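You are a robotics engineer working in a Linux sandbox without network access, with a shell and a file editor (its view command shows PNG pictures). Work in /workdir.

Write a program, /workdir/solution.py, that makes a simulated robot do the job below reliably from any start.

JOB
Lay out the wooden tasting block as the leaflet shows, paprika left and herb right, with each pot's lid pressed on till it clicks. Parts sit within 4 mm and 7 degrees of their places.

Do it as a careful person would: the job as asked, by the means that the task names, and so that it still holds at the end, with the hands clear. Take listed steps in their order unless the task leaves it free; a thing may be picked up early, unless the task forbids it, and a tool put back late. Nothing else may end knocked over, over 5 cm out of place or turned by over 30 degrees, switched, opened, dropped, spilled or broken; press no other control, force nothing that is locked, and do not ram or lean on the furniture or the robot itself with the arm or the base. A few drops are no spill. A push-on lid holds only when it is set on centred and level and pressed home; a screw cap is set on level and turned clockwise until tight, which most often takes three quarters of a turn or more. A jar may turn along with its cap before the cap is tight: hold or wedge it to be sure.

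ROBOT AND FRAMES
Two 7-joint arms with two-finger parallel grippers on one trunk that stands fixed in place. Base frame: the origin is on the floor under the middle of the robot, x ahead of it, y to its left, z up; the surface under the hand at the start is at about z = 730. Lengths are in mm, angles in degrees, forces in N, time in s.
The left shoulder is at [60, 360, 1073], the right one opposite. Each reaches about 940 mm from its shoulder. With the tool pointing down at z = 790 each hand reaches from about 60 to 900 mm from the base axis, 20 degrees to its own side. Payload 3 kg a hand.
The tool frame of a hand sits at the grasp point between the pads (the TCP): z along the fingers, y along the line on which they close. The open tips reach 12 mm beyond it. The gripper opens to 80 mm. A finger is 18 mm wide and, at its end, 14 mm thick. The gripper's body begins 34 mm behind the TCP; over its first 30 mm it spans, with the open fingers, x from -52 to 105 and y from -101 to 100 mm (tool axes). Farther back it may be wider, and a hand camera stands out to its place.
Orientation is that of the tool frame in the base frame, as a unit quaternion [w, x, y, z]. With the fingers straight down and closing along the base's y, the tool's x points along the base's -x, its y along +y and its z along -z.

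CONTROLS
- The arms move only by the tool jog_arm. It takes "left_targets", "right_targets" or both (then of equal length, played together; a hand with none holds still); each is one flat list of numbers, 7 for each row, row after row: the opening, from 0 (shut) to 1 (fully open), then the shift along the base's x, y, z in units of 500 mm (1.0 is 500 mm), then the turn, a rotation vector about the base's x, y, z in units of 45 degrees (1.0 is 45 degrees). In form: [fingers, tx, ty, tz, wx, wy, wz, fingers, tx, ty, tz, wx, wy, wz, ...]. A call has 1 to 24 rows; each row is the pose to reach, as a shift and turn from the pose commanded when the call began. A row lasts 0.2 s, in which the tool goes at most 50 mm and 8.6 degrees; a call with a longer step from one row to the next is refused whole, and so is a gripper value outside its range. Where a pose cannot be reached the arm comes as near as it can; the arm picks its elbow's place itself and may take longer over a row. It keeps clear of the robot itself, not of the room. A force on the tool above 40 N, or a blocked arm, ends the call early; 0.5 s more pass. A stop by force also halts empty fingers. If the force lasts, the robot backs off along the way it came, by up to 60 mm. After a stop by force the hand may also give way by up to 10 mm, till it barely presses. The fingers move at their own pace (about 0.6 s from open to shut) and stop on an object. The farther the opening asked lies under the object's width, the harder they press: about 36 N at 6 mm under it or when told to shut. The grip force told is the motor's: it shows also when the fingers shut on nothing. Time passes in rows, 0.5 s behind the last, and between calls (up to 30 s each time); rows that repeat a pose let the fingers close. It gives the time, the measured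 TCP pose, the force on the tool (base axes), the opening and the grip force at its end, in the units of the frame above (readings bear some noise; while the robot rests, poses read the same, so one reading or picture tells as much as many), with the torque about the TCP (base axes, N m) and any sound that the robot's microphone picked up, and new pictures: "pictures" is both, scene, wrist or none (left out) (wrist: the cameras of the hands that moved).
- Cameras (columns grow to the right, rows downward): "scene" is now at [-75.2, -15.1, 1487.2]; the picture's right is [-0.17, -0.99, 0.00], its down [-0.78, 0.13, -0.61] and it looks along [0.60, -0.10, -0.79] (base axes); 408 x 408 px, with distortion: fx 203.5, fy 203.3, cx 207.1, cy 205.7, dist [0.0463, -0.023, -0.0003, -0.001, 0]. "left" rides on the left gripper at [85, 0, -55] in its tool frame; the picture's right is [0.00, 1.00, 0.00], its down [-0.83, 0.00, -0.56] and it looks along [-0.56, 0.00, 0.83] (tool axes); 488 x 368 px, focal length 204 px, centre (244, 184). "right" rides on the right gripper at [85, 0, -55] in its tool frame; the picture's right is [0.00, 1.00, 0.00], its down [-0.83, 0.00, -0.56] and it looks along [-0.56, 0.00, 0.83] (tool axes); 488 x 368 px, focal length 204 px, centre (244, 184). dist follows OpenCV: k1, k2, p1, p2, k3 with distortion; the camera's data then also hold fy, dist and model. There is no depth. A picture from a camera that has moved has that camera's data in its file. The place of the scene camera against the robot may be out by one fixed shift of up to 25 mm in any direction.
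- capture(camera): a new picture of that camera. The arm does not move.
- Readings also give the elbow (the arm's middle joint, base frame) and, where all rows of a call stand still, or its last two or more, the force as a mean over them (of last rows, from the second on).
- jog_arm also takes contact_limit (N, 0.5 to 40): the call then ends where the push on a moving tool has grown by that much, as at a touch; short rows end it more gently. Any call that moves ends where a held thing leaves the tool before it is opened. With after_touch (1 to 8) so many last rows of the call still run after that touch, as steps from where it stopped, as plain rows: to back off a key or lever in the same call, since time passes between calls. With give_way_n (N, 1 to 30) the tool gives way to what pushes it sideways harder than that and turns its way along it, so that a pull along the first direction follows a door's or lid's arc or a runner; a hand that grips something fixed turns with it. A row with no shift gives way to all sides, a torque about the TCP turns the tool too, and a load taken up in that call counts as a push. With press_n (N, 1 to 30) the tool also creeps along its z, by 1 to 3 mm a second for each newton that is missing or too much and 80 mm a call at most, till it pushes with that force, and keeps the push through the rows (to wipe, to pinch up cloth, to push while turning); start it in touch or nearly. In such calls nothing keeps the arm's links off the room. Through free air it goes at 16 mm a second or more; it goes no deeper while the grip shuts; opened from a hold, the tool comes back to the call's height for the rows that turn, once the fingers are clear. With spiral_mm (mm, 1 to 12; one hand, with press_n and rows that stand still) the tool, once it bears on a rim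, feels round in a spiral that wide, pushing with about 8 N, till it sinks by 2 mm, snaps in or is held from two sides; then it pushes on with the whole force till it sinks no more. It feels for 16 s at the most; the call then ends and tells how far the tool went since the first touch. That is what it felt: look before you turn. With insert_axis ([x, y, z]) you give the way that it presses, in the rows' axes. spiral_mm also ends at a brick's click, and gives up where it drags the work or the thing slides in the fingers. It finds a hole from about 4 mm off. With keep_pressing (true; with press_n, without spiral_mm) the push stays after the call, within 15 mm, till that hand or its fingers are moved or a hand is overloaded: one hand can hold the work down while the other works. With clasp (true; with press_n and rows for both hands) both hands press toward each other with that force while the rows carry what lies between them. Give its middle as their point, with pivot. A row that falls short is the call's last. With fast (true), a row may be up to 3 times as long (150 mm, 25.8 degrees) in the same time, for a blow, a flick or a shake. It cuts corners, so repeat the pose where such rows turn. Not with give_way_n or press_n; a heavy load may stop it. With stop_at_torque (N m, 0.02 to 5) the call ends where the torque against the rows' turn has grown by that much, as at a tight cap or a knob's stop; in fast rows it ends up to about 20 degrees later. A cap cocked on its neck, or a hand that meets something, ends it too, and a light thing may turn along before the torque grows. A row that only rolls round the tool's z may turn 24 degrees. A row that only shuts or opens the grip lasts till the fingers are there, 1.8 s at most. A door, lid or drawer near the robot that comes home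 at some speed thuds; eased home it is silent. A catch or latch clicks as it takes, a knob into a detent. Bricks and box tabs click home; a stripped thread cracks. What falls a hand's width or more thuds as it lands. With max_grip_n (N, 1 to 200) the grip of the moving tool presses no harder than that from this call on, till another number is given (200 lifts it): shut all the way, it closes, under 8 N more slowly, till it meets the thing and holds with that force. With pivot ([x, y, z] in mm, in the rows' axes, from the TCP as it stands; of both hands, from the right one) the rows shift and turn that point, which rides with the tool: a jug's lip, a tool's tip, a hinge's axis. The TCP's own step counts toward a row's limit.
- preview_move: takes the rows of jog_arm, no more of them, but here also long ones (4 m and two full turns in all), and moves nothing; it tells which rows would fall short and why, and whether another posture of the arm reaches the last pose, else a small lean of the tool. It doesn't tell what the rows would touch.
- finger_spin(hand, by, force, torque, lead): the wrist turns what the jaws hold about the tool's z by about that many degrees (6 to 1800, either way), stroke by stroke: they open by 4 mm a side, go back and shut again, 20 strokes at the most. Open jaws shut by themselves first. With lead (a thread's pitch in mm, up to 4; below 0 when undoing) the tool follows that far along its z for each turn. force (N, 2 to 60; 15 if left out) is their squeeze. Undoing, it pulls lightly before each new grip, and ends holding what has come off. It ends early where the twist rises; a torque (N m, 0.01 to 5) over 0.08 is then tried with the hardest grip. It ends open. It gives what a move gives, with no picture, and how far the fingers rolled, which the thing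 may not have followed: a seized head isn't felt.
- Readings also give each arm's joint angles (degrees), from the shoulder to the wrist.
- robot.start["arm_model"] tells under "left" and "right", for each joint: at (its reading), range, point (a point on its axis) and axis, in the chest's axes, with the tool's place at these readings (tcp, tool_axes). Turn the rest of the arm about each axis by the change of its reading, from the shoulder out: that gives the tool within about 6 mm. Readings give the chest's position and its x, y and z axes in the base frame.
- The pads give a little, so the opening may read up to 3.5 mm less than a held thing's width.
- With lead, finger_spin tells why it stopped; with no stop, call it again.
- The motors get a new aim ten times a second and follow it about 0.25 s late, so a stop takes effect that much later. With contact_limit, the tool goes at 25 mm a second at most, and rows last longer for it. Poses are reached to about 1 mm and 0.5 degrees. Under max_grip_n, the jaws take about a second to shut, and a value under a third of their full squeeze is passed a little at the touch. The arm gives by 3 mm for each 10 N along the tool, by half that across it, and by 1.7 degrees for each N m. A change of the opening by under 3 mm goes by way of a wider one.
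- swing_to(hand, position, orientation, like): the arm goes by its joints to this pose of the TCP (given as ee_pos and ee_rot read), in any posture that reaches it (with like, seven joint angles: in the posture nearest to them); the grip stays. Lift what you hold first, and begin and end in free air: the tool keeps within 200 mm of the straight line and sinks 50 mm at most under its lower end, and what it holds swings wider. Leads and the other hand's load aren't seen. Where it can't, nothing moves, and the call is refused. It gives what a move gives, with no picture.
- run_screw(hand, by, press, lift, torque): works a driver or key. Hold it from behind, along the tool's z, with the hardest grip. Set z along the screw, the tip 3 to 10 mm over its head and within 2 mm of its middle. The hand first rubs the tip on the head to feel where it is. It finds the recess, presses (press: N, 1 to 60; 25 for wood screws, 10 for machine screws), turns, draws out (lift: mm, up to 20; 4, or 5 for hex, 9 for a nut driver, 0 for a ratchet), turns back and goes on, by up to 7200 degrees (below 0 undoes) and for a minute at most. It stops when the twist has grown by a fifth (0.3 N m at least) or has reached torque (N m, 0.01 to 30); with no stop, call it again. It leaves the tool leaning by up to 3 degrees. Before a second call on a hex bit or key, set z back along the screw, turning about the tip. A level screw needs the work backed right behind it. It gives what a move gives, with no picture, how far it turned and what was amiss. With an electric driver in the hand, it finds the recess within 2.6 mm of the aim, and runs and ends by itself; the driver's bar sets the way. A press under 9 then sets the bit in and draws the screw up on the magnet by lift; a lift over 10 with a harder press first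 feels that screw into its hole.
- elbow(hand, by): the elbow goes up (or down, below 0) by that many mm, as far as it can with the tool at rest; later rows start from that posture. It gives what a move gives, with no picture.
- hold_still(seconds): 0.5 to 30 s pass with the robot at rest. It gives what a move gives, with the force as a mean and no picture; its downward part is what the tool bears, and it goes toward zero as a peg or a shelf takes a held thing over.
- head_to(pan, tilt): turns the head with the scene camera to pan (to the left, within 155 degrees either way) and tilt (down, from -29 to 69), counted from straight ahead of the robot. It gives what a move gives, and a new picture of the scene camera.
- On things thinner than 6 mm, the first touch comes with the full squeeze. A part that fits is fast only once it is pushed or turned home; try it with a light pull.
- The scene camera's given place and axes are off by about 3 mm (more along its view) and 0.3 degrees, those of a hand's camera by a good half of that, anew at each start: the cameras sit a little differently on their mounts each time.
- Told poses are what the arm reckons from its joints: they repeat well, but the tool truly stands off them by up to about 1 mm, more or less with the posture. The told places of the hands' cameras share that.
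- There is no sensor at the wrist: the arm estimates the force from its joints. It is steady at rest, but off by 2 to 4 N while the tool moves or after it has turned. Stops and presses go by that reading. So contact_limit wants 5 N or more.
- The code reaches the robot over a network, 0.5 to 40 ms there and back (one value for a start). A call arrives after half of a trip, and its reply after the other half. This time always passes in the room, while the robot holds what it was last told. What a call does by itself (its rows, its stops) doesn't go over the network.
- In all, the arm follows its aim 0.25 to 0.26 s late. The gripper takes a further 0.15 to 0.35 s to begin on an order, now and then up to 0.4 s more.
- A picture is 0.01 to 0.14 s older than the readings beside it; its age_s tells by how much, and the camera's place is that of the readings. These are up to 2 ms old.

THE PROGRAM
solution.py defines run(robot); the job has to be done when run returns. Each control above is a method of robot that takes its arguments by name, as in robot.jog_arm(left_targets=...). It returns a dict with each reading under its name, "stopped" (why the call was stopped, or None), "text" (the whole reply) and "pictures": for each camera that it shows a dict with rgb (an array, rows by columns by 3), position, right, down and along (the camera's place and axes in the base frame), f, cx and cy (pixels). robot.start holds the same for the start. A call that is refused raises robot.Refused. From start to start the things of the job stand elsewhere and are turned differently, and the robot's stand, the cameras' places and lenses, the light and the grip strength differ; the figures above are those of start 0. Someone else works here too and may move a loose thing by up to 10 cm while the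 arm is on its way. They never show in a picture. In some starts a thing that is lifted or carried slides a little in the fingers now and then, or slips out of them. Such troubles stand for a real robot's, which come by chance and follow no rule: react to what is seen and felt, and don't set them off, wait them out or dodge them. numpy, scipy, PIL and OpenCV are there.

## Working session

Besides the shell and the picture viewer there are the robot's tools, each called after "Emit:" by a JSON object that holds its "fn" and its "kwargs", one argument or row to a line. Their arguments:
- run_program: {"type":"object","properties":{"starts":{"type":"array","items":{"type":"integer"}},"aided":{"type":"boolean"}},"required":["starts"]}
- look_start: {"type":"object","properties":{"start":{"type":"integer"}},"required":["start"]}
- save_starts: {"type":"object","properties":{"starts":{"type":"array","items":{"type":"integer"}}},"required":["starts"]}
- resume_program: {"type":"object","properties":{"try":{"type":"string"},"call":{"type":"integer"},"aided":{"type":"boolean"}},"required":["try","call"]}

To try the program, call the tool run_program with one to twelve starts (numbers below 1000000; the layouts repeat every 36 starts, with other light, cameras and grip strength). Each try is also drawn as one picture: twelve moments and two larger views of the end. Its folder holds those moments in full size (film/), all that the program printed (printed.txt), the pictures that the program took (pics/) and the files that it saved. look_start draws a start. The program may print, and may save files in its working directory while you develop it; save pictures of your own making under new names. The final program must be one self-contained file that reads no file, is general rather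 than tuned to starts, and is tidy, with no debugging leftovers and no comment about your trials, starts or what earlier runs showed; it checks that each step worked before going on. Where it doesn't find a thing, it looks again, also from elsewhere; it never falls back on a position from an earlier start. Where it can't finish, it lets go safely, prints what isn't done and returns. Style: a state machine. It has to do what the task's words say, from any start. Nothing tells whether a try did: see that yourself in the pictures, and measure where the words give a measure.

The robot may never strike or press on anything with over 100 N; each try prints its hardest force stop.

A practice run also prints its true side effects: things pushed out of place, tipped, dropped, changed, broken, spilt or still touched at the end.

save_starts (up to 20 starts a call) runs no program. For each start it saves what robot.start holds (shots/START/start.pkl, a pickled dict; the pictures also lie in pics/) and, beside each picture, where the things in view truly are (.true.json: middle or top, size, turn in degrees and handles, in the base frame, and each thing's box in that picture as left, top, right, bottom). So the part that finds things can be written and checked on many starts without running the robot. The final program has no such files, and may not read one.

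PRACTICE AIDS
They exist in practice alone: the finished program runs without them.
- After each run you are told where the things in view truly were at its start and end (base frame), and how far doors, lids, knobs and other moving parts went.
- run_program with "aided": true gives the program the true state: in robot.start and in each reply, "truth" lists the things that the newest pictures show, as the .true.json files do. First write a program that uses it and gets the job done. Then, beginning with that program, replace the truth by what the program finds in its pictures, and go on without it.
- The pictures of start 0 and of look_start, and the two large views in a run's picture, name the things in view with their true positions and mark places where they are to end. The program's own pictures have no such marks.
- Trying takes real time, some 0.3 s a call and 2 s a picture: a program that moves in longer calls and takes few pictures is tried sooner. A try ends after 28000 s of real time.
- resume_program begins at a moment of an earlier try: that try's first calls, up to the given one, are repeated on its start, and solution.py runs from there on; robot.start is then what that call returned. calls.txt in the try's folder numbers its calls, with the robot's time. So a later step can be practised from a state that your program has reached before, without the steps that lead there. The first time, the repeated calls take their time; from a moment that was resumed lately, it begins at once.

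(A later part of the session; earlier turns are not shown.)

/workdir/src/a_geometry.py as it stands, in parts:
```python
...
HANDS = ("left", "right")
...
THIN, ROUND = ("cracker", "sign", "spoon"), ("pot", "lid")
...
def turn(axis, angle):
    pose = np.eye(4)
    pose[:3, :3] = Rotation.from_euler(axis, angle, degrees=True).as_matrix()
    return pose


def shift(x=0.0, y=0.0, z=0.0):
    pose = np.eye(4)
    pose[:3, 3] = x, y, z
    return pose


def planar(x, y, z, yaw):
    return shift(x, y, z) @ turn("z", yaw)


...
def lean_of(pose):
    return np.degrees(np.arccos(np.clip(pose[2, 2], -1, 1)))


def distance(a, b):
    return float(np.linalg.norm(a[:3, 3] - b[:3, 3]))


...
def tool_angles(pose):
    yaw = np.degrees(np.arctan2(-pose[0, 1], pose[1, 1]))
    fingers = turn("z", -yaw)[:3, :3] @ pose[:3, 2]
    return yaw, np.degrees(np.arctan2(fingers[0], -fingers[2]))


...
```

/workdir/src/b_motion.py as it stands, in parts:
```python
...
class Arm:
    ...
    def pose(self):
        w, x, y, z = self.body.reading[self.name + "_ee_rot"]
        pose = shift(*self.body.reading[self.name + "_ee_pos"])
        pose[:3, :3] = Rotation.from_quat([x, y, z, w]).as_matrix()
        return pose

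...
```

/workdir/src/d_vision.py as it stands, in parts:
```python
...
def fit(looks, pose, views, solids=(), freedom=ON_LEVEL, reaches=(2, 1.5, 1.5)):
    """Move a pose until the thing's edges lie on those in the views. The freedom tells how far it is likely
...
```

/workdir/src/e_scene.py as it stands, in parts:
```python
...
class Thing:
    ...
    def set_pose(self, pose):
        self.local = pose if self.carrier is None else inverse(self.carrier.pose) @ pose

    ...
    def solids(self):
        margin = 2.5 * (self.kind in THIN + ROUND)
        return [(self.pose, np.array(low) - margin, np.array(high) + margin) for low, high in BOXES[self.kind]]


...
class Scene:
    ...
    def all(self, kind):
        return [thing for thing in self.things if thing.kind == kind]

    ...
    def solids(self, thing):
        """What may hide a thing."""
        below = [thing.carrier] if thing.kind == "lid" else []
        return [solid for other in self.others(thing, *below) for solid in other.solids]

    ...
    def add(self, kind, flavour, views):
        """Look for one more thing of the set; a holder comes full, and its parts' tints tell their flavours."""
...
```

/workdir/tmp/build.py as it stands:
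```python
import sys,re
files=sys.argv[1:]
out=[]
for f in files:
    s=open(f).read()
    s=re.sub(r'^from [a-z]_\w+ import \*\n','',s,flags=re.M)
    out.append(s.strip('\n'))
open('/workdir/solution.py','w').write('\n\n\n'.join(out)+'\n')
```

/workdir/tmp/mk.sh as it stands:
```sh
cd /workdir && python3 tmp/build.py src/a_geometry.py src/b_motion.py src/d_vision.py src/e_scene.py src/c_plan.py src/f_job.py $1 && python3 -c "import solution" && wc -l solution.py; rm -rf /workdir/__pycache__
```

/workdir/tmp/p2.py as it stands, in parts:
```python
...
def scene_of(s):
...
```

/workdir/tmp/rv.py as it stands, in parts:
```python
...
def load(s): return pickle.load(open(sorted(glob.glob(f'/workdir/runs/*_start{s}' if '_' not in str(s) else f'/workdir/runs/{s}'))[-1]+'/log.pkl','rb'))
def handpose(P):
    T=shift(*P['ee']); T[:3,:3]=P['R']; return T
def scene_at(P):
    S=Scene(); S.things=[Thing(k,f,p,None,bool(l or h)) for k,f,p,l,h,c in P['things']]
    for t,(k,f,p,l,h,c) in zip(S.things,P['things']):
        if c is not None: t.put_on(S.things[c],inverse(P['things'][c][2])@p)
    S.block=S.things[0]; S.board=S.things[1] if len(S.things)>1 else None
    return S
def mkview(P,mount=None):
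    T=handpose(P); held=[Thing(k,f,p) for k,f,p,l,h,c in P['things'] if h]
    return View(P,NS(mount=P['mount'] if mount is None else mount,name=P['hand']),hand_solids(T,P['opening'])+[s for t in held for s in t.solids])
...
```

View /workdir/tmp/v.png

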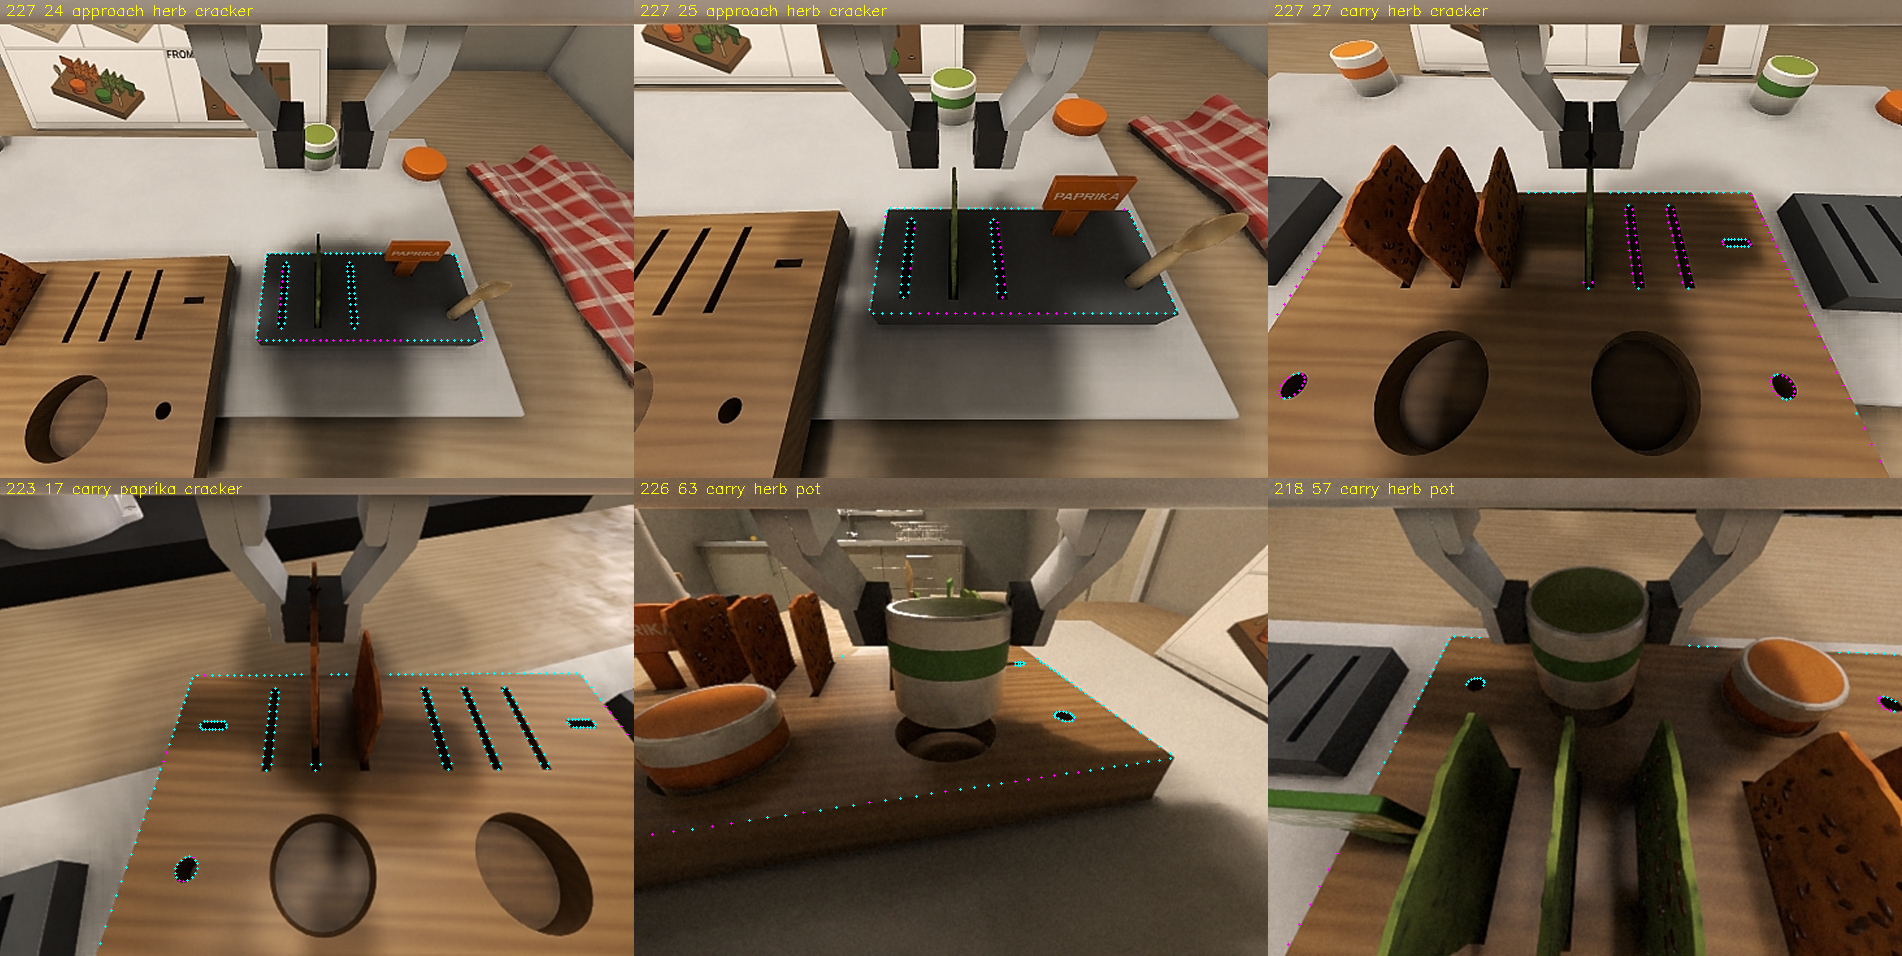

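```bash
cd /workdir && cat > tmp/probe.py <<'E'
import numpy as np
def run(robot):
    s=robot.start
    for h in ('left','right'):
        if s[h+'_opening']<52 and abs(s[h+'_ee_pos'][1])<490:
            r=robot.capture(camera=h); p=np.array(s[h+'_ee_pos']); print(h,p,s[h+'_ee_rot'],s[h+'_opening'])
            for t in r['truth']:
                if np.linalg.norm(np.array(t['centre'])-p)<36 or 'block' in t['name']: print({k:v for k,v in t.items() if k not in('box','size')})
E
cp tmp/probe.py solution.py; sed -n 117,120p runs/016_start227/calls.txt | cut -c1-100
```

```text
117 182.3 s capture
118 184.1 s jog_arm
119 184.1 s capture
120 185.3 s jog_arm
```

Emit:
{"fn": "resume_program", "kwargs": {
  "try": "016_start227",
  "call": 118,
  "aided": true
}}

```text
start 227: the program ran to its end; ended at 184 s after 1 calls; force stops 0; side effects: herb cracker is still touched; picture: runs/017_start227/film.png
truly, at the start (base frame, mm): tasting block middle [677.0, -67.0, 752.0], turned -87.0 degrees; paprika cracker middle [725.0, -243.0, 777.0], turned -90.0 degrees; paprika cracker middle [725.0, 229.0, 777.0], turned -90.0 degrees; paprika cracker middle [725.0, -299.0, 777.0], turned -90.0 degrees; paprika dip pot middle [928.0, 160.0, 759.0], turned -102.0 degrees; tasting spoon middle [707.0, 123.0, 785.0], turned -90.0 degrees; paprika sign middle [743.0, -344.0, 776.0], turned -90.0 degrees; herb cracker middle [725.0, 257.0, 777.0], turned -90.0 degrees; herb cracker middle [725.0, -271.0, 777.0], turned -90.0 degrees; herb cracker middle [725.0, 201.0, 777.0], turned -90.0 degrees; herb dip pot middle [912.0, -272.0, 759.0], turned 7.0 degrees; tasting spoon middle [707.0, -377.0, 785.0], turned -90.0 degrees; herb sign middle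 [743.0, 156.0, 776.0], turned -90.0 degrees; orange pot lid middle [900.0, -403.0, 746.0], turned 144.0 degrees; green pot lid middle [838.0, 251.0, 746.0], turned 61.0 degrees; slotted holder middle [725.0, 190.0, 750.0], turned -90.0 degrees
truly, at the end (base frame, mm): tasting block middle [677.0, -67.0, 752.0], turned -87.0 degrees; paprika cracker middle [711.0, -43.0, 779.0], turned -87.0 degrees; paprika cracker middle [710.0, 9.0, 779.0], turned -87.0 degrees; paprika cracker middle [710.0, -18.0, 779.0], turned -88.0 degrees; paprika dip pot middle [928.0, 160.0, 759.0], turned -102.0 degrees; tasting spoon middle [707.0, 123.0, 785.0], turned -90.0 degrees; herb cracker middle [725.0, 257.0, 777.0], turned -90.0 degrees; herb cracker middle [712.0, -87.0, 793.0], turned -87.0 degrees; herb cracker middle [725.0, 201.0, 777.0], turned -90.0 degrees; herb dip pot middle [912.0, -272.0, 759.0], turned 7.0 degrees; herb sign middle [743.0, 156.0, 776.0], turned -90.0 degrees; orange pot lid middle [900.0, -403.0, 746.0], turned 144.0 degrees; green pot lid middle [838.0, 251.0, 746.0], turned 61.0 degrees; white prep board middle [800.0, -60.0, 735.0], turned -90.0 degrees; slotted holder middle [725.0, -310.0, 750.0], turned -90.0 degrees; slotted holder middle [725.0, 190.0, 750.0], turned -90.0 degrees
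right [711.5 -86.  837.2] [0.002, -0.023, 1.0, 0.0] 1.8
{'name': 'tasting block', 'centre': [677.0, -67.0, 752.0], 'yaw': -87.0, 'tilt': 0, 'foot_top_z': [740.0, 764.0]}
```

```bash
cd /workdir && sh tmp/mk.sh tmp/dev.py && cd tmp && cat > q2.py <<'E'
from rv import *
import p2
from multiprocessing import Pool
RUNS=['015_start216']+['016_start%d'%s for s in range(217,229)]
def one(run):
    s=int(run[-3:]); L=load(run); TS=p2.scene_of(s%36); rng=np.random.default_rng(s); out=[]
    mounts={h:next(P['mount'] for P in L[::-1] if P['hand']==h) for h in HANDS}; ref={}
    for h in HANDS:
        V=[mkview(P,mounts[h]) for P in L if P['tag']=='calibrate' and P['hand']==h][-3:]
        ref[h]=fit(TS.block.looks,TS.block.pose,V).pose
    seen=set()
    for i,P in enumerate(L):
        w=P['tag'].split(); key=(P['tag'],tuple(np.round(P['ee']/3)))
        if w[0] not in('carry','release','approach','inspect') or key in seen or s==227 and i>30: continue
        seen.add(key); S=scene_at(P); h=P['hand']; bias=shift(*(ref[h]-TS.block.pose)[:3,3])
        if w[0]=='approach':
            kind=w[-1] if w[-1] in ROUND else 'holder'
            t=min((t for t in S.things if t.kind==kind and (kind=='holder' or t.flavour==w[1])),key=lambda t:np.linalg.norm(t.pose[:2,3]-P['ee'][:2]))
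            T=bias@min(TS.all(kind),key=lambda u:distance(u.pose,t.pose)).pose
            if distance(T,t.pose)>8 or lean_of(T)>3: continue
        else:
            t=S.block; T=ref[h]
            if np.linalg.norm(T[:2,3]-P['ee'][:2])>140: continue
        if KINDS and t.kind not in KINDS: continue
        t.set_pose(T); v=mkview(P); so=S.solids(t)
        f=fit(t.looks,T@planar(*rng.uniform(-2.5,2.5,2),0,rng.uniform(-.5,.5)),[v],so)
        e=f.pose[:2,3]-T[:2,3]; yaw=tool_angles(handpose(P))[0]; e=turn('z',-yaw)[:2,:2]@e
        out.append((t.kind,s,i,e[0],e[1],f.support,f.count,f.doubt,P['ee'][2],tool_angles(handpose(P))[1]))
    return out
KINDS=sys.argv[1:]
if __name__=='__main__':
    R=sum(Pool(2).map(one,RUNS),[]); pickle.dump(R,open('q2.pkl','wb'))
    for k in ('block','holder','pot','lid'):
        A=np.array([r[1:] for r in R if r[0]==k])
        if not len(A): continue
        A=A[A[:,4]>0.3]
        e=np.hypot(A[:,2],A[:,3]); print(k,len(A),'err p50/90/97',np.percentile(e,[50,90,97]),'>1.5:',(e>1.5).sum(),'>2.5:',(e>2.5).sum(),'bias',np.median(A[:,2:4],0),'support p2/10/50',np.percentile(A[:,4],[2,10,50]))
        print('   worst',[('%d:%d'%tuple(a[:2]),a[2:5].round(1).tolist()) for a in A[np.argsort(-e)[:7]]])
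E
time python3 q2.py
```

```text
1512 solution.py
block 533 err p50/90/97 [0.37 0.9  1.32] >1.5: 12 >2.5: 7 bias [ 0.06 -0.  ] support p2/10/50 [0.56 0.73 0.92]
   worst [('224:89', [-9.9, 0.3, 0.5]), ('224:88', [-6.5, -0.1, 0.6]), ('224:82', [-6.5, 0.2, 0.6]), ('224:87', [-6.0, -0.1, 0.6]), ('224:76', [-5.9, 0.1, 0.6]), ('218:108', [-3.1, -0.5, 0.6]), ('218:41', [1.6, 2.7, 0.9])]
holder 248 err p50/90/97 [0.54 1.06 1.27] >1.5: 2 >2.5: 0 bias [ 0.11 -0.07] support p2/10/50 [0.69 0.76 0.89]
   worst [('228:44', [2.5, 0.1, 0.9]), ('225:34', [-0.1, -1.6, 0.9]), ('219:74', [-0.5, 1.3, 0.9]), ('221:34', [1.4, 0.1, 1.0]), ('219:39', [0.1, 1.3, 0.8]), ('225:45', [1.1, -0.7, 0.9]), ('225:138', [1.2, -0.5, 0.9])]
pot 47 err p50/90/97 [0.52 1.21 1.8 ] >1.5: 2 >2.5: 0 bias [0.18 0.12] support p2/10/50 [0.57 0.75 0.9 ]
   worst [('218:50', [2.2, 0.1, 0.9]), ('217:50', [2.1, 0.2, 0.9]), ('226:61', [1.4, -0.2, 1.0]), ('228:49', [-0.5, -1.2, 0.5]), ('221:61', [1.1, 0.6, 0.9]), ('218:49', [0.7, 1.0, 0.9]), ('223:50', [-0.8, 0.7, 0.9])]
lid 46 err p50/90/97 [0.88 1.36 1.56] >1.5: 2 >2.5: 0 bias [0.64 0.04] support p2/10/50 [0.83 0.9  0.95]
   worst [('228:65', [1.8, 0.1, 1.0]), ('225:109', [-1.0, 1.3, 1.0]), ('228:84', [1.4, 0.0, 1.0]), ('223:66', [0.6, 1.2, 1.0]), ('218:65', [1.4, 0.2, 1.0]), ('220:59', [1.4, 0.2, 0.9]), ('225:103', [0.5, -1.3, 0.9])]
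real	0m27.762s
user	0m53.358s
sys	0m0.775s
```

```bash
cd /workdir; ls; ls src tmp; wc -l src/*.py; cat tmp/mk.sh; cat src/a_geometry.py
```

```text
pics
runs
shots
solution.py
src
start0
tmp
src:
a_geometry.py
b_motion.py
c_plan.py
d_vision.py
e_scene.py
f_job.py

tmp:
aided1.py
an.py
build.py
ca.py
cal0.py
cl.py
col.py
dev.py
e1.py
e2.py
e3.py
e4.py
ev.py
f0.py
geo.py
ikfit.py
lib.py
m.py
mk.sh
mounts.pkl
mv.py
o1.txt
o2.txt
off.py
p0.py
p1.py
p2.py
p3.py
p4.py
p5.py
probe.py
q1.py
q2.pkl
q2.py
rv.py
s0_left.png
s0_right.png
scenes0.png
scenes1.png
scenes2.png
st.py
st2.py
sv.py
t1.py
t2.py
t3.py
t4.py
t5.py
t6.py
t7.py
t8.py
t9.py
truth.py
v.png
v.py
w.png
zoom.py
  264 src/a_geometry.py
  173 src/b_motion.py
  180 src/c_plan.py
  283 src/d_vision.py
  193 src/e_scene.py
  345 src/f_job.py
 1438 total
cd /workdir && python3 tmp/build.py src/a_geometry.py src/b_motion.py src/d_vision.py src/e_scene.py src/c_plan.py src/f_job.py $1 && python3 -c "import solution" && wc -l solution.py; rm -rf /workdir/__pycache__
"""Lay out the cracker tasting block as its leaflet shows.

Lengths are in mm and angles in degrees. A pose is a 4 x 4 matrix. A part's frame has its origin in the
middle of its foot; the frame of the block or of a holder has it in the middle of the top face, with x to
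the right and y to the back as the leaflet draws them.
"""
from collections import Counter
from copy import copy
from dataclasses import dataclass, replace
from enum import Enum, auto

import cv2
import numpy as np
from scipy.ndimage import gaussian_filter1d, maximum_filter, maximum_filter1d
from scipy.spatial.transform import Rotation

HANDS = ("left", "right")
FLAVOURS = ("paprika", "herb")

# ---------------------------------------------------------------------------------------------- the set

TABLE_Z, BOARD_Z = 730.0, 740.0
BOARD_SIZE = (720.0, 320.0)
BLOCK_SIZE = (260.0, 150.0, 24.0)
HOLDER_SIZE = (170.0, 75.0, 20.0)
THIN, ROUND = ("cracker", "sign", "spoon"), ("pot", "lid")

# Openings in the block's herb half (the paprika half mirrors it) and in a holder: x, y, width, length.
BLOCK_OPENINGS = {"cracker": [(22, 35, 4.6, 56.6), (48, 35, 4.6, 56.6), (74, 35, 4.6, 56.6)],
                  "sign": [(108, 35, 15.2, 5.2)], "pot": [(45, -38, 45.7, 45.7)], "spoon": [(104, -38, 9.2, 9.2)]}
HOLDER_OPENINGS = {"cracker": [(-67, 0, 4.6, 56.6), (-39, 0, 4.6, 56.6), (-11, 0, 4.6, 56.6)],
                   "sign": [(34, 18, 15.2, 5.2)], "spoon": [(67, -18, 9.2, 9.2)]}
POT_HEIGHT = 38.0
# How deep a part goes into the block or a holder, and a lid on to its pot.
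DEPTH = {"block": 18.0, "holder": 16.0, "pot": 7.0}

# The leaflet's steps after the first, which is the block itself.
STEPS = [("cracker", "paprika"), ("cracker", "herb"), ("sign", "paprika"), ("sign", "herb"), ("pot", "paprika"),
         ("pot", "herb"), ("lid", "paprika"), ("lid", "herb"), ("spoon", "paprika"), ("spoon", "herb")]


# ---------------------------------------------------------------------------------------------- poses

def turn(axis, angle):
    pose = np.eye(4)
    pose[:3, :3] = Rotation.from_euler(axis, angle, degrees=True).as_matrix()
    return pose


def shift(x=0.0, y=0.0, z=0.0):
    pose = np.eye(4)
    pose[:3, 3] = x, y, z
    return pose


def planar(x, y, z, yaw):
    return shift(x, y, z) @ turn("z", yaw)


def inverse(pose):
    return np.linalg.inv(pose)


def apply(pose, points):
    return np.asarray(points, float) @ pose[:3, :3].T + pose[:3, 3]


def unit(vectors):
    return vectors / np.maximum(np.linalg.norm(vectors, axis=-1, keepdims=True), 1e-9)


def wrap(angle):
    return (angle + 180.0) % 360.0 - 180.0


def yaw_of(pose):
    return np.degrees(np.arctan2(pose[1, 0], pose[0, 0]))


def rotation_between(start, end):
    return Rotation.from_matrix(end[:3, :3] @ start[:3, :3].T).as_rotvec(degrees=True)


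def lean_of(pose):
    return np.degrees(np.arccos(np.clip(pose[2, 2], -1, 1)))


def distance(a, b):
    return float(np.linalg.norm(a[:3, 3] - b[:3, 3]))


def tool_pose(position, yaw=0.0, tilt=0.0):
    """Fingers down, with the camera behind them when facing along yaw; tilt swings the tips ahead."""
    return planar(*position, yaw) @ turn("y", 180.0 - tilt)


def tool_angles(pose):
    yaw = np.degrees(np.arctan2(-pose[0, 1], pose[1, 1]))
    fingers = turn("z", -yaw)[:3, :3] @ pose[:3, 2]
    return yaw, np.degrees(np.arctan2(fingers[0], -fingers[2]))


def box_points(low, high, spacing=5.0):
    """Points on the faces of a box."""
    axes = [np.linspace(a, b, int(np.ceil((b - a) / spacing)) + 1) for a, b in zip(low, high)]
    grid = np.stack(np.meshgrid(*axes, indexing="ij"), -1).reshape(-1, 3)
    return grid[(np.isclose(grid, low) | np.isclose(grid, high)).any(1)]


def cylinder_points(radius, low, high, spacing=4.0):
    angles = np.linspace(0, 2 * np.pi, max(8, int(2 * np.pi * radius / spacing)), endpoint=False)
    ring = np.c_[np.cos(angles), np.sin(angles), np.zeros_like(angles)] * radius
    return np.vstack([ring + [0, 0, z] for z in np.linspace(low, high, int((high - low) / spacing) + 2)])


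def leaflet_points():
    """The leaflet's leaning face, in the frame of the board that it stands behind."""
    across, up = np.meshgrid(np.linspace(-215, 215, 44), np.linspace(0, 1, 31))
    return np.c_[across.ravel(), 174 + 135 * up.ravel(), -10 + 268 * up.ravel()]


def slab_box(size):
    return (-size[0] / 2, -size[1] / 2, -size[2]), (size[0] / 2, size[1] / 2, 0)


# Each kind of thing as boxes (low and high corner), and as the points that a hand must keep clear of.
BOXES = {"board": [], "block": [slab_box(BLOCK_SIZE)], "holder": [slab_box(HOLDER_SIZE)],
         "cracker": [((-1.6, -27, 0), (1.6, 27, 67))],
         "sign": [((-7, -2, 0), (7, 2, 40)), ((-21, -2, 40), (21, 2, 64))],
         "spoon": [((-4, -4, 0), (4, 4, 58)), ((-10.5, -4, 60), (10.5, 3, 76)), ((-4, -4, 76), (4, 0, 82))],
         "pot": [((-20, -20, 0), (20, 20, 38))], "lid": [((-24, -24, 0), (24, 24, 12))]}
POINTS = {"board": leaflet_points(), "pot": cylinder_points(22, 0, 38), "lid": cylinder_points(25.5, 0, 12),
          **{kind: box_points(*BOXES[kind][0], 7.0) for kind in ("block", "holder")},
          **{kind: np.vstack([box_points(*box, 4.0) for box in BOXES[kind]]) for kind in THIN}}


# ---------------------------------------------------------------------------------------------- the arms

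def gripper_boxes(opening):
    """The hand as boxes in the tool frame: low corners, high corners, and how many of them are fingers."""
    half = opening / 2
    fingers = [((-9.5, half, -8), (9.5, half + 14.5, 12)), ((-10, half + 6, -12), (10, half + 17.5, -8)),
               ((-11, half + 8, -17), (11, half + 21, -12)), ((-13, half + 9, -34), (13, half + 27, -17))]
    fingers += [((a[0], -b[1], a[2]), (b[0], -a[1], b[2])) for a, b in fingers]
    body = [((-19, -102, -52), (19, 102, -34)), ((-31, -105, -125), (31, 105, -50)),
            ((72, -19, -86), (108, 19, -46)), ((25, -9, -102), (80, 9, -64)), ((-54, -19, -88), (-28, 19, -42)),
            ((-75, -75, -270), (75, 75, -115))]
    low, high = np.array(fingers + body, float).transpose(1, 0, 2)
    return low, high, len(fingers)


def box_gaps(points, low, high):
    """The distance from each box to the nearest point."""
    if not len(points):
        return np.full(len(low), np.inf)
    outside = np.maximum(low[:, None] - points, points - high[:, None])
    return (np.linalg.norm(np.maximum(outside, 0), axis=2) + np.minimum(outside.max(2), 0)).min(1)


def gripper_gaps(pose, opening, points, floor):
    """The room that the fingers and the body of a hand leave to the points, and the body to the floor."""
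    low, high, count = gripper_boxes(opening)
    local = apply(inverse(pose), points)
    gaps = box_gaps(local[(np.abs(local[:, :2]) < 140).all(1) & (local[:, 2] < 45)], low, high)
    up = pose[2, :3]
    lowest = pose[2, 3] + np.minimum(low * up, high * up).sum(1)
    return gaps[:count].min(), min(gaps[count:].min(), lowest[count:].min() - floor)


class Kinematics:
    """One arm's joints. Postures keep the elbow swung inward, away from the walls and shelves."""

    SWIVEL = 22.0

    def __init__(self, model, chest):
        self.rest = np.array(model["at"], float)
        self.limits = np.array(model["range"], float)
        self.points = apply(chest, model["point"])
        self.axes = unit(np.array(model["axis"], float) @ chest[:3, :3].T)
        self.tool = shift(*apply(chest, model["tcp"]))
        self.tool[:3, :3] = chest[:3, :3] @ Rotation.from_matrix(np.array(model["tool_axes"]).T).as_matrix()
        self.shoulder = self.points[0]
        self.inward = -np.sign(self.shoulder[1])
        self.solved = {}
        wrist = self.points[4] - self.tool[:3, 3]
        self.wrist_back = -wrist @ self.tool[:3, 2]
        self.wrist_aside = np.sqrt(wrist @ wrist - self.wrist_back ** 2)
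        self.span = np.linalg.norm(self.points[3] - self.shoulder) + np.linalg.norm(self.points[4] - self.points[3])

    def spare_reach(self, pose):
        """How far the arm is from being fully stretched at this pose."""
        direction = pose[:3, 2]
        home = self.shoulder - pose[:3, 3] + self.wrist_back * direction
        return self.span - np.linalg.norm(home - self.wrist_aside * unit(home - (home @ direction) * direction))

    def forward(self, joints):
        """The tool's pose, and each joint's point and axis."""
        turns = Rotation.from_rotvec(self.axes * (joints - self.rest)[:, None], degrees=True).as_matrix()
        chain, link = np.eye(4), np.eye(4)
        points, axes = np.empty((7, 3)), np.empty((7, 3))
        for i, (point, rotation) in enumerate(zip(self.points, turns)):
            points[i], axes[i] = chain[:3, :3] @ point + chain[:3, 3], chain[:3, :3] @ self.axes[i]
            link[:3, :3], link[:3, 3] = rotation, point - rotation @ point
            chain = chain @ link
        return chain @ self.tool, points, axes

    def elbow_axes(self, wrist):
        along = unit(wrist - self.shoulder)
        side = unit(np.cross([0, 0, 1.0], along))
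        return side * self.inward, np.cross(along, side)

    def swivel(self, joints):
        _, points, _ = self.forward(joints)
        side, up = self.elbow_axes(points[4])
        return np.degrees(np.arctan2((points[3] - self.shoulder) @ side, (points[3] - self.shoulder) @ up))

    def solve(self, pose):
        """Joint angles for a pose, or None where it is out of reach."""
        key = tuple(np.round(np.r_[pose[:3, 3], 100 * pose[:3, 2]]))
        if key not in self.solved:
            self.solved[key] = self.aim(pose[:3, 3], pose[:3, 2])
        if self.solved[key] is None:
            return None
        joints = self.solved[key].copy()
        reached, _, axes = self.forward(joints)
        middle = self.limits[6].mean()
        joints[6] = middle + wrap(joints[6] + rotation_between(reached, pose) @ axes[6] - middle)
        return joints

    def aim(self, position, direction):
        """The first six joints bring the fingers to a position and direction; the last only rolls them."""
        ahead = position - self.shoulder
        bearing = np.degrees(np.arctan2(ahead[1] * self.inward, ahead[0]))
        joints = np.array([bearing + 35, 40, -40, 100, 25, 55, 0], float)
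        swivel = np.radians(self.SWIVEL)
        for _ in range(40):
            pose, points, axes = self.forward(joints)
            side, up = self.elbow_axes(points[4])
            normal = side * np.cos(swivel) - up * np.sin(swivel)
            error = np.r_[(position - pose[:3, 3]) / 300, direction - pose[:3, 2],
                          (self.shoulder - points[3]) @ normal / 300]
            if np.abs(error).max() < 5e-4:
                return joints if joints[3] > 30 else None
            share = (points[3] - self.shoulder) @ (points[4] - self.shoulder) / np.sum((points[4] - self.shoulder) ** 2)
            moves = np.cross(axes, points[3] - points) * (np.arange(7) < 3)[:, None]
            moves -= share * np.cross(axes, points[4] - points) * (np.arange(7) < 4)[:, None]
            jacobian = np.c_[np.cross(axes, pose[:3, 3] - points) / 300, np.cross(axes, pose[:3, 2]),
                             moves @ normal / 300][:6].T
            step = np.degrees(np.linalg.solve(jacobian.T @ jacobian + 1e-5 * np.eye(6), jacobian.T @ error))
            joints[:6] += step * min(1.0, 20.0 / np.abs(step).max())
        return None

    def slack(self, joints):
        return np.minimum(joints - self.limits[:, 0], self.limits[:, 1] - joints).min()

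    def strain(self, pose):
        """What a pose costs: nothing when it is easy, more near a limit, infinity when out of reach."""
        joints = self.solve(pose) if self.spare_reach(pose) > 3 else None
        if joints is None:
            return np.inf
        slack = self.slack(joints)
        if slack < 10 or joints[3] < 39:
            return np.inf
        return max(0.0, 25 - slack) * 0.6 + max(0.0, 58 - joints[3]) * 0.8
```

```bash
cd /workdir; cat src/b_motion.py
```

```text
from a_geometry import *

PARKING = {"left": (400.0, 500.0, 910.0), "right": (400.0, -500.0, 910.0)}


class Setback(Exception):
    """A step did not work out as planned."""


class Body:
    """The robot and its newest readings."""

    def __init__(self, robot):
        self.robot = robot
        self.reading = robot.start
        self.clicks = 0
        chest = shift(*robot.start["chest position"])
        chest[:3, :3] = Rotation.from_matrix(np.array(robot.start["chest axes"]).T).as_matrix()
        self.arms = {name: Arm(self, name, Kinematics(robot.start["arm_model"][name], chest)) for name in HANDS}

    def call(self, control, **arguments):
        try:
            reply = getattr(self.robot, control)(**arguments)
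        except self.robot.Refused as refusal:
            raise Setback(f"{control} was refused: {refusal}") from refusal
        self.reading = {**self.reading, **reply}
        self.clicks += "snap" in str(reply.get("heard"))
        return reply


class Arm:
    TRAVEL_Z = 910.0

    def __init__(self, body, name, kinematics):
        self.body, self.name, self.kinematics = body, name, kinematics
        self.asked_opening = 80.0
        self.aim = self.pose
        self.parking = tool_pose(PARKING[name])
        self.mount = np.eye(4)

    @property
    def pose(self):
        w, x, y, z = self.body.reading[self.name + "_ee_rot"]
        pose = shift(*self.body.reading[self.name + "_ee_pos"])
        pose[:3, :3] = Rotation.from_quat([x, y, z, w]).as_matrix()
        return pose

    @property
    def joints(self):
        return np.array(self.body.reading[self.name + "_joint angles"], float)

    @property
    def opening(self):
        return self.body.reading[self.name + "_opening"]

    @property
    def parked(self):
        return distance(self.pose, self.parking) < 10

    def jog(self, poses, **options):
        """Pass through the poses, one a row, in one call. Rows count from the pose last asked for."""
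        start, rows = self.aim, []
        for pose in poses:
            rows += [self.asked_opening / 80, *(pose[:3, 3] - start[:3, 3]) / 500, *rotation_between(start, pose) / 45]
        reply = self.body.call("jog_arm", **{self.name + "_targets": [float(v) for v in rows]}, **options)
        if "on the row's line" in (reply["stopped"] or ""):
            along = unit(poses[-1][:3, 3] - start[:3, 3])
            self.aim = shift(*along * (along @ (self.pose[:3, 3] - start[:3, 3]))) @ start
        else:
            self.aim = self.pose if reply["stopped"] or "press_n" in options else poses[-1]
        return reply

    def line(self, goal, step=25.0, **options):
        """Go straight to a nearby pose; the reply tells whether the move was stopped."""
        start = self.aim
        spin = rotation_between(start, goal)
        count = min(23, int(max(distance(start, goal) / step, np.linalg.norm(spin) / 6)) + 1)
        poses = []
        for share in np.linspace(0, 1, count + 1)[1:]:
            pose = shift(*(start[:3, 3] + share * (goal[:3, 3] - start[:3, 3])))
            pose[:3, :3] = Rotation.from_rotvec(share * spin, degrees=True).as_matrix() @ start[:3, :3]
            poses.append(pose)
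        return self.jog(poses + poses[-1:], **options)

    def go(self, goal, step=25.0, **options):
        """Go straight to a nearby pose through free air."""
        for _ in range(2):
            reply = self.line(goal, step, **options)
            if reply["stopped"]:
                raise Setback(f"the {self.name} hand was stopped: {reply['stopped']}")
            if distance(self.pose, goal) < 3:
                return
            self.aim = self.pose
        raise Setback(f"the {self.name} hand fell short")

    def touch(self, goal, force, step=2.5):
        """Go down to a pose, and a little beyond, till the hand bears on something; gives the height left."""
        reply = self.line(shift(z=-4 - 0.4 * (force - 8)) @ goal, step, contact_limit=force)
        if "left the tool" in (reply["stopped"] or ""):
            raise Setback(f"the {self.name} hand lost its hold")
        return self.pose[2, 3] - goal[2, 3]

    def rise(self, height, step=20.0):
        if self.aim[2, 3] < height - 3:
            self.go(shift(z=height - self.aim[2, 3]) @ self.aim, step)

    def set_opening(self, opening, **options):
        self.asked_opening = opening
        return self.jog([self.aim], **options)

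    def swing(self, joints, pose=None):
        pose = self.kinematics.forward(joints)[0] if pose is None else pose
        x, y, z, w = Rotation.from_matrix(pose[:3, :3]).as_quat()
        reply = self.body.call("swing_to", hand=self.name, position=pose[:3, 3].tolist(),
                               orientation=[float(v) for v in (w, x, y, z)], like=[float(v) for v in joints])
        self.aim = self.pose if reply["stopped"] else pose
        if reply["stopped"]:
            raise Setback(f"the {self.name} arm was stopped: {reply['stopped']}")

    def unfold(self):
        """From any posture to one with the elbow ahead and inward, which all later moves keep."""
        x, y, z = self.aim[:3, 3]
        if abs(y) > 510:
            self.go(shift(480 - x, 300 * np.sign(y) - y, max(0.0, 960 - z)) @ self.aim)
        self.swing(np.array([15.0 if self.name == "right" else 0.0, 12, 0, 104, 0, 64, 15]))
        self.swing(self.kinematics.solve(self.pose), self.pose)

    def route(self, goal):
        """Poses on the straight way to the goal, turning the way that the wrist allows, and their joint angles."""
        joints = self.kinematics.solve(goal)
        if joints is None:
            raise Setback(f"the {self.name} hand cannot reach that far")
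        (yaw, tilt), (end_yaw, end_tilt) = tool_angles(self.pose), tool_angles(goal)
        change = wrap(end_yaw - yaw)
        roll = (joints[6] - self.joints[6]) * np.sign(self.kinematics.forward(joints)[2][6, 2])
        first = np.r_[self.pose[:3, 3], yaw, tilt]
        last = np.r_[goal[:3, 3], yaw + change + 360 * round((roll - change) / 360), end_tilt]
        poses = [tool_pose(key[:3], *key[3:]) for key in np.linspace(first, last, 9)[1:-1]]
        return [(pose, self.kinematics.solve(pose)) for pose in poses] + [(goal, joints)]

    def keeps_to(self, way):
        """Whether one swing to the end of a way stays close to all of it."""
        end = way[-1][1]
        for share, (pose, _) in zip(np.linspace(0, 1, len(way) + 1)[1:], way[:-1]):
            passed = self.kinematics.forward(self.joints + share * (end - self.joints))[0]
            if distance(passed, pose) > 45 or passed[2, 3] < pose[2, 3] - 10 or passed[:3, 2] @ pose[:3, 2] < 0.99:
                return False
        return True

    def travel(self, goal):
        """Up to a height that clears everything, then across to the goal, which lies at least that high."""
        self.rise(self.TRAVEL_Z)
        way = self.route(goal)
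        while way:
            stops = [i for i, (_, joints) in enumerate(way[:-1])
                     if joints is not None and self.kinematics.slack(joints) > 4 and joints[3] > 45] + [len(way) - 1]
            stop = max((i for i in stops if self.keeps_to(way[:i + 1])), default=stops[0])
            self.swing(way[stop][1], way[stop][0])
            way = way[stop + 1:]

    def above(self, pose):
        return shift(z=max(0.0, self.TRAVEL_Z - pose[2, 3])) @ pose

    def vantages(self, target, height=925.0):
        """Three poses at one point, as nearly over a target as the arm reaches, that see it from three sides."""
        ahead = target[:2, 3] - self.kinematics.shoulder[:2]
        bearing = np.degrees(np.arctan2(ahead[1], ahead[0]))
        for back in range(15, 600, 15):
            x, y = target[:2, 3] - back * unit(ahead)
            poses = [tool_pose((x, y, height), bearing + side) for side in (-65, 0, 65)]
            if all(self.kinematics.strain(pose) < 8 for pose in poses):
                return poses
        raise Setback(f"the {self.name} hand cannot look there")
```

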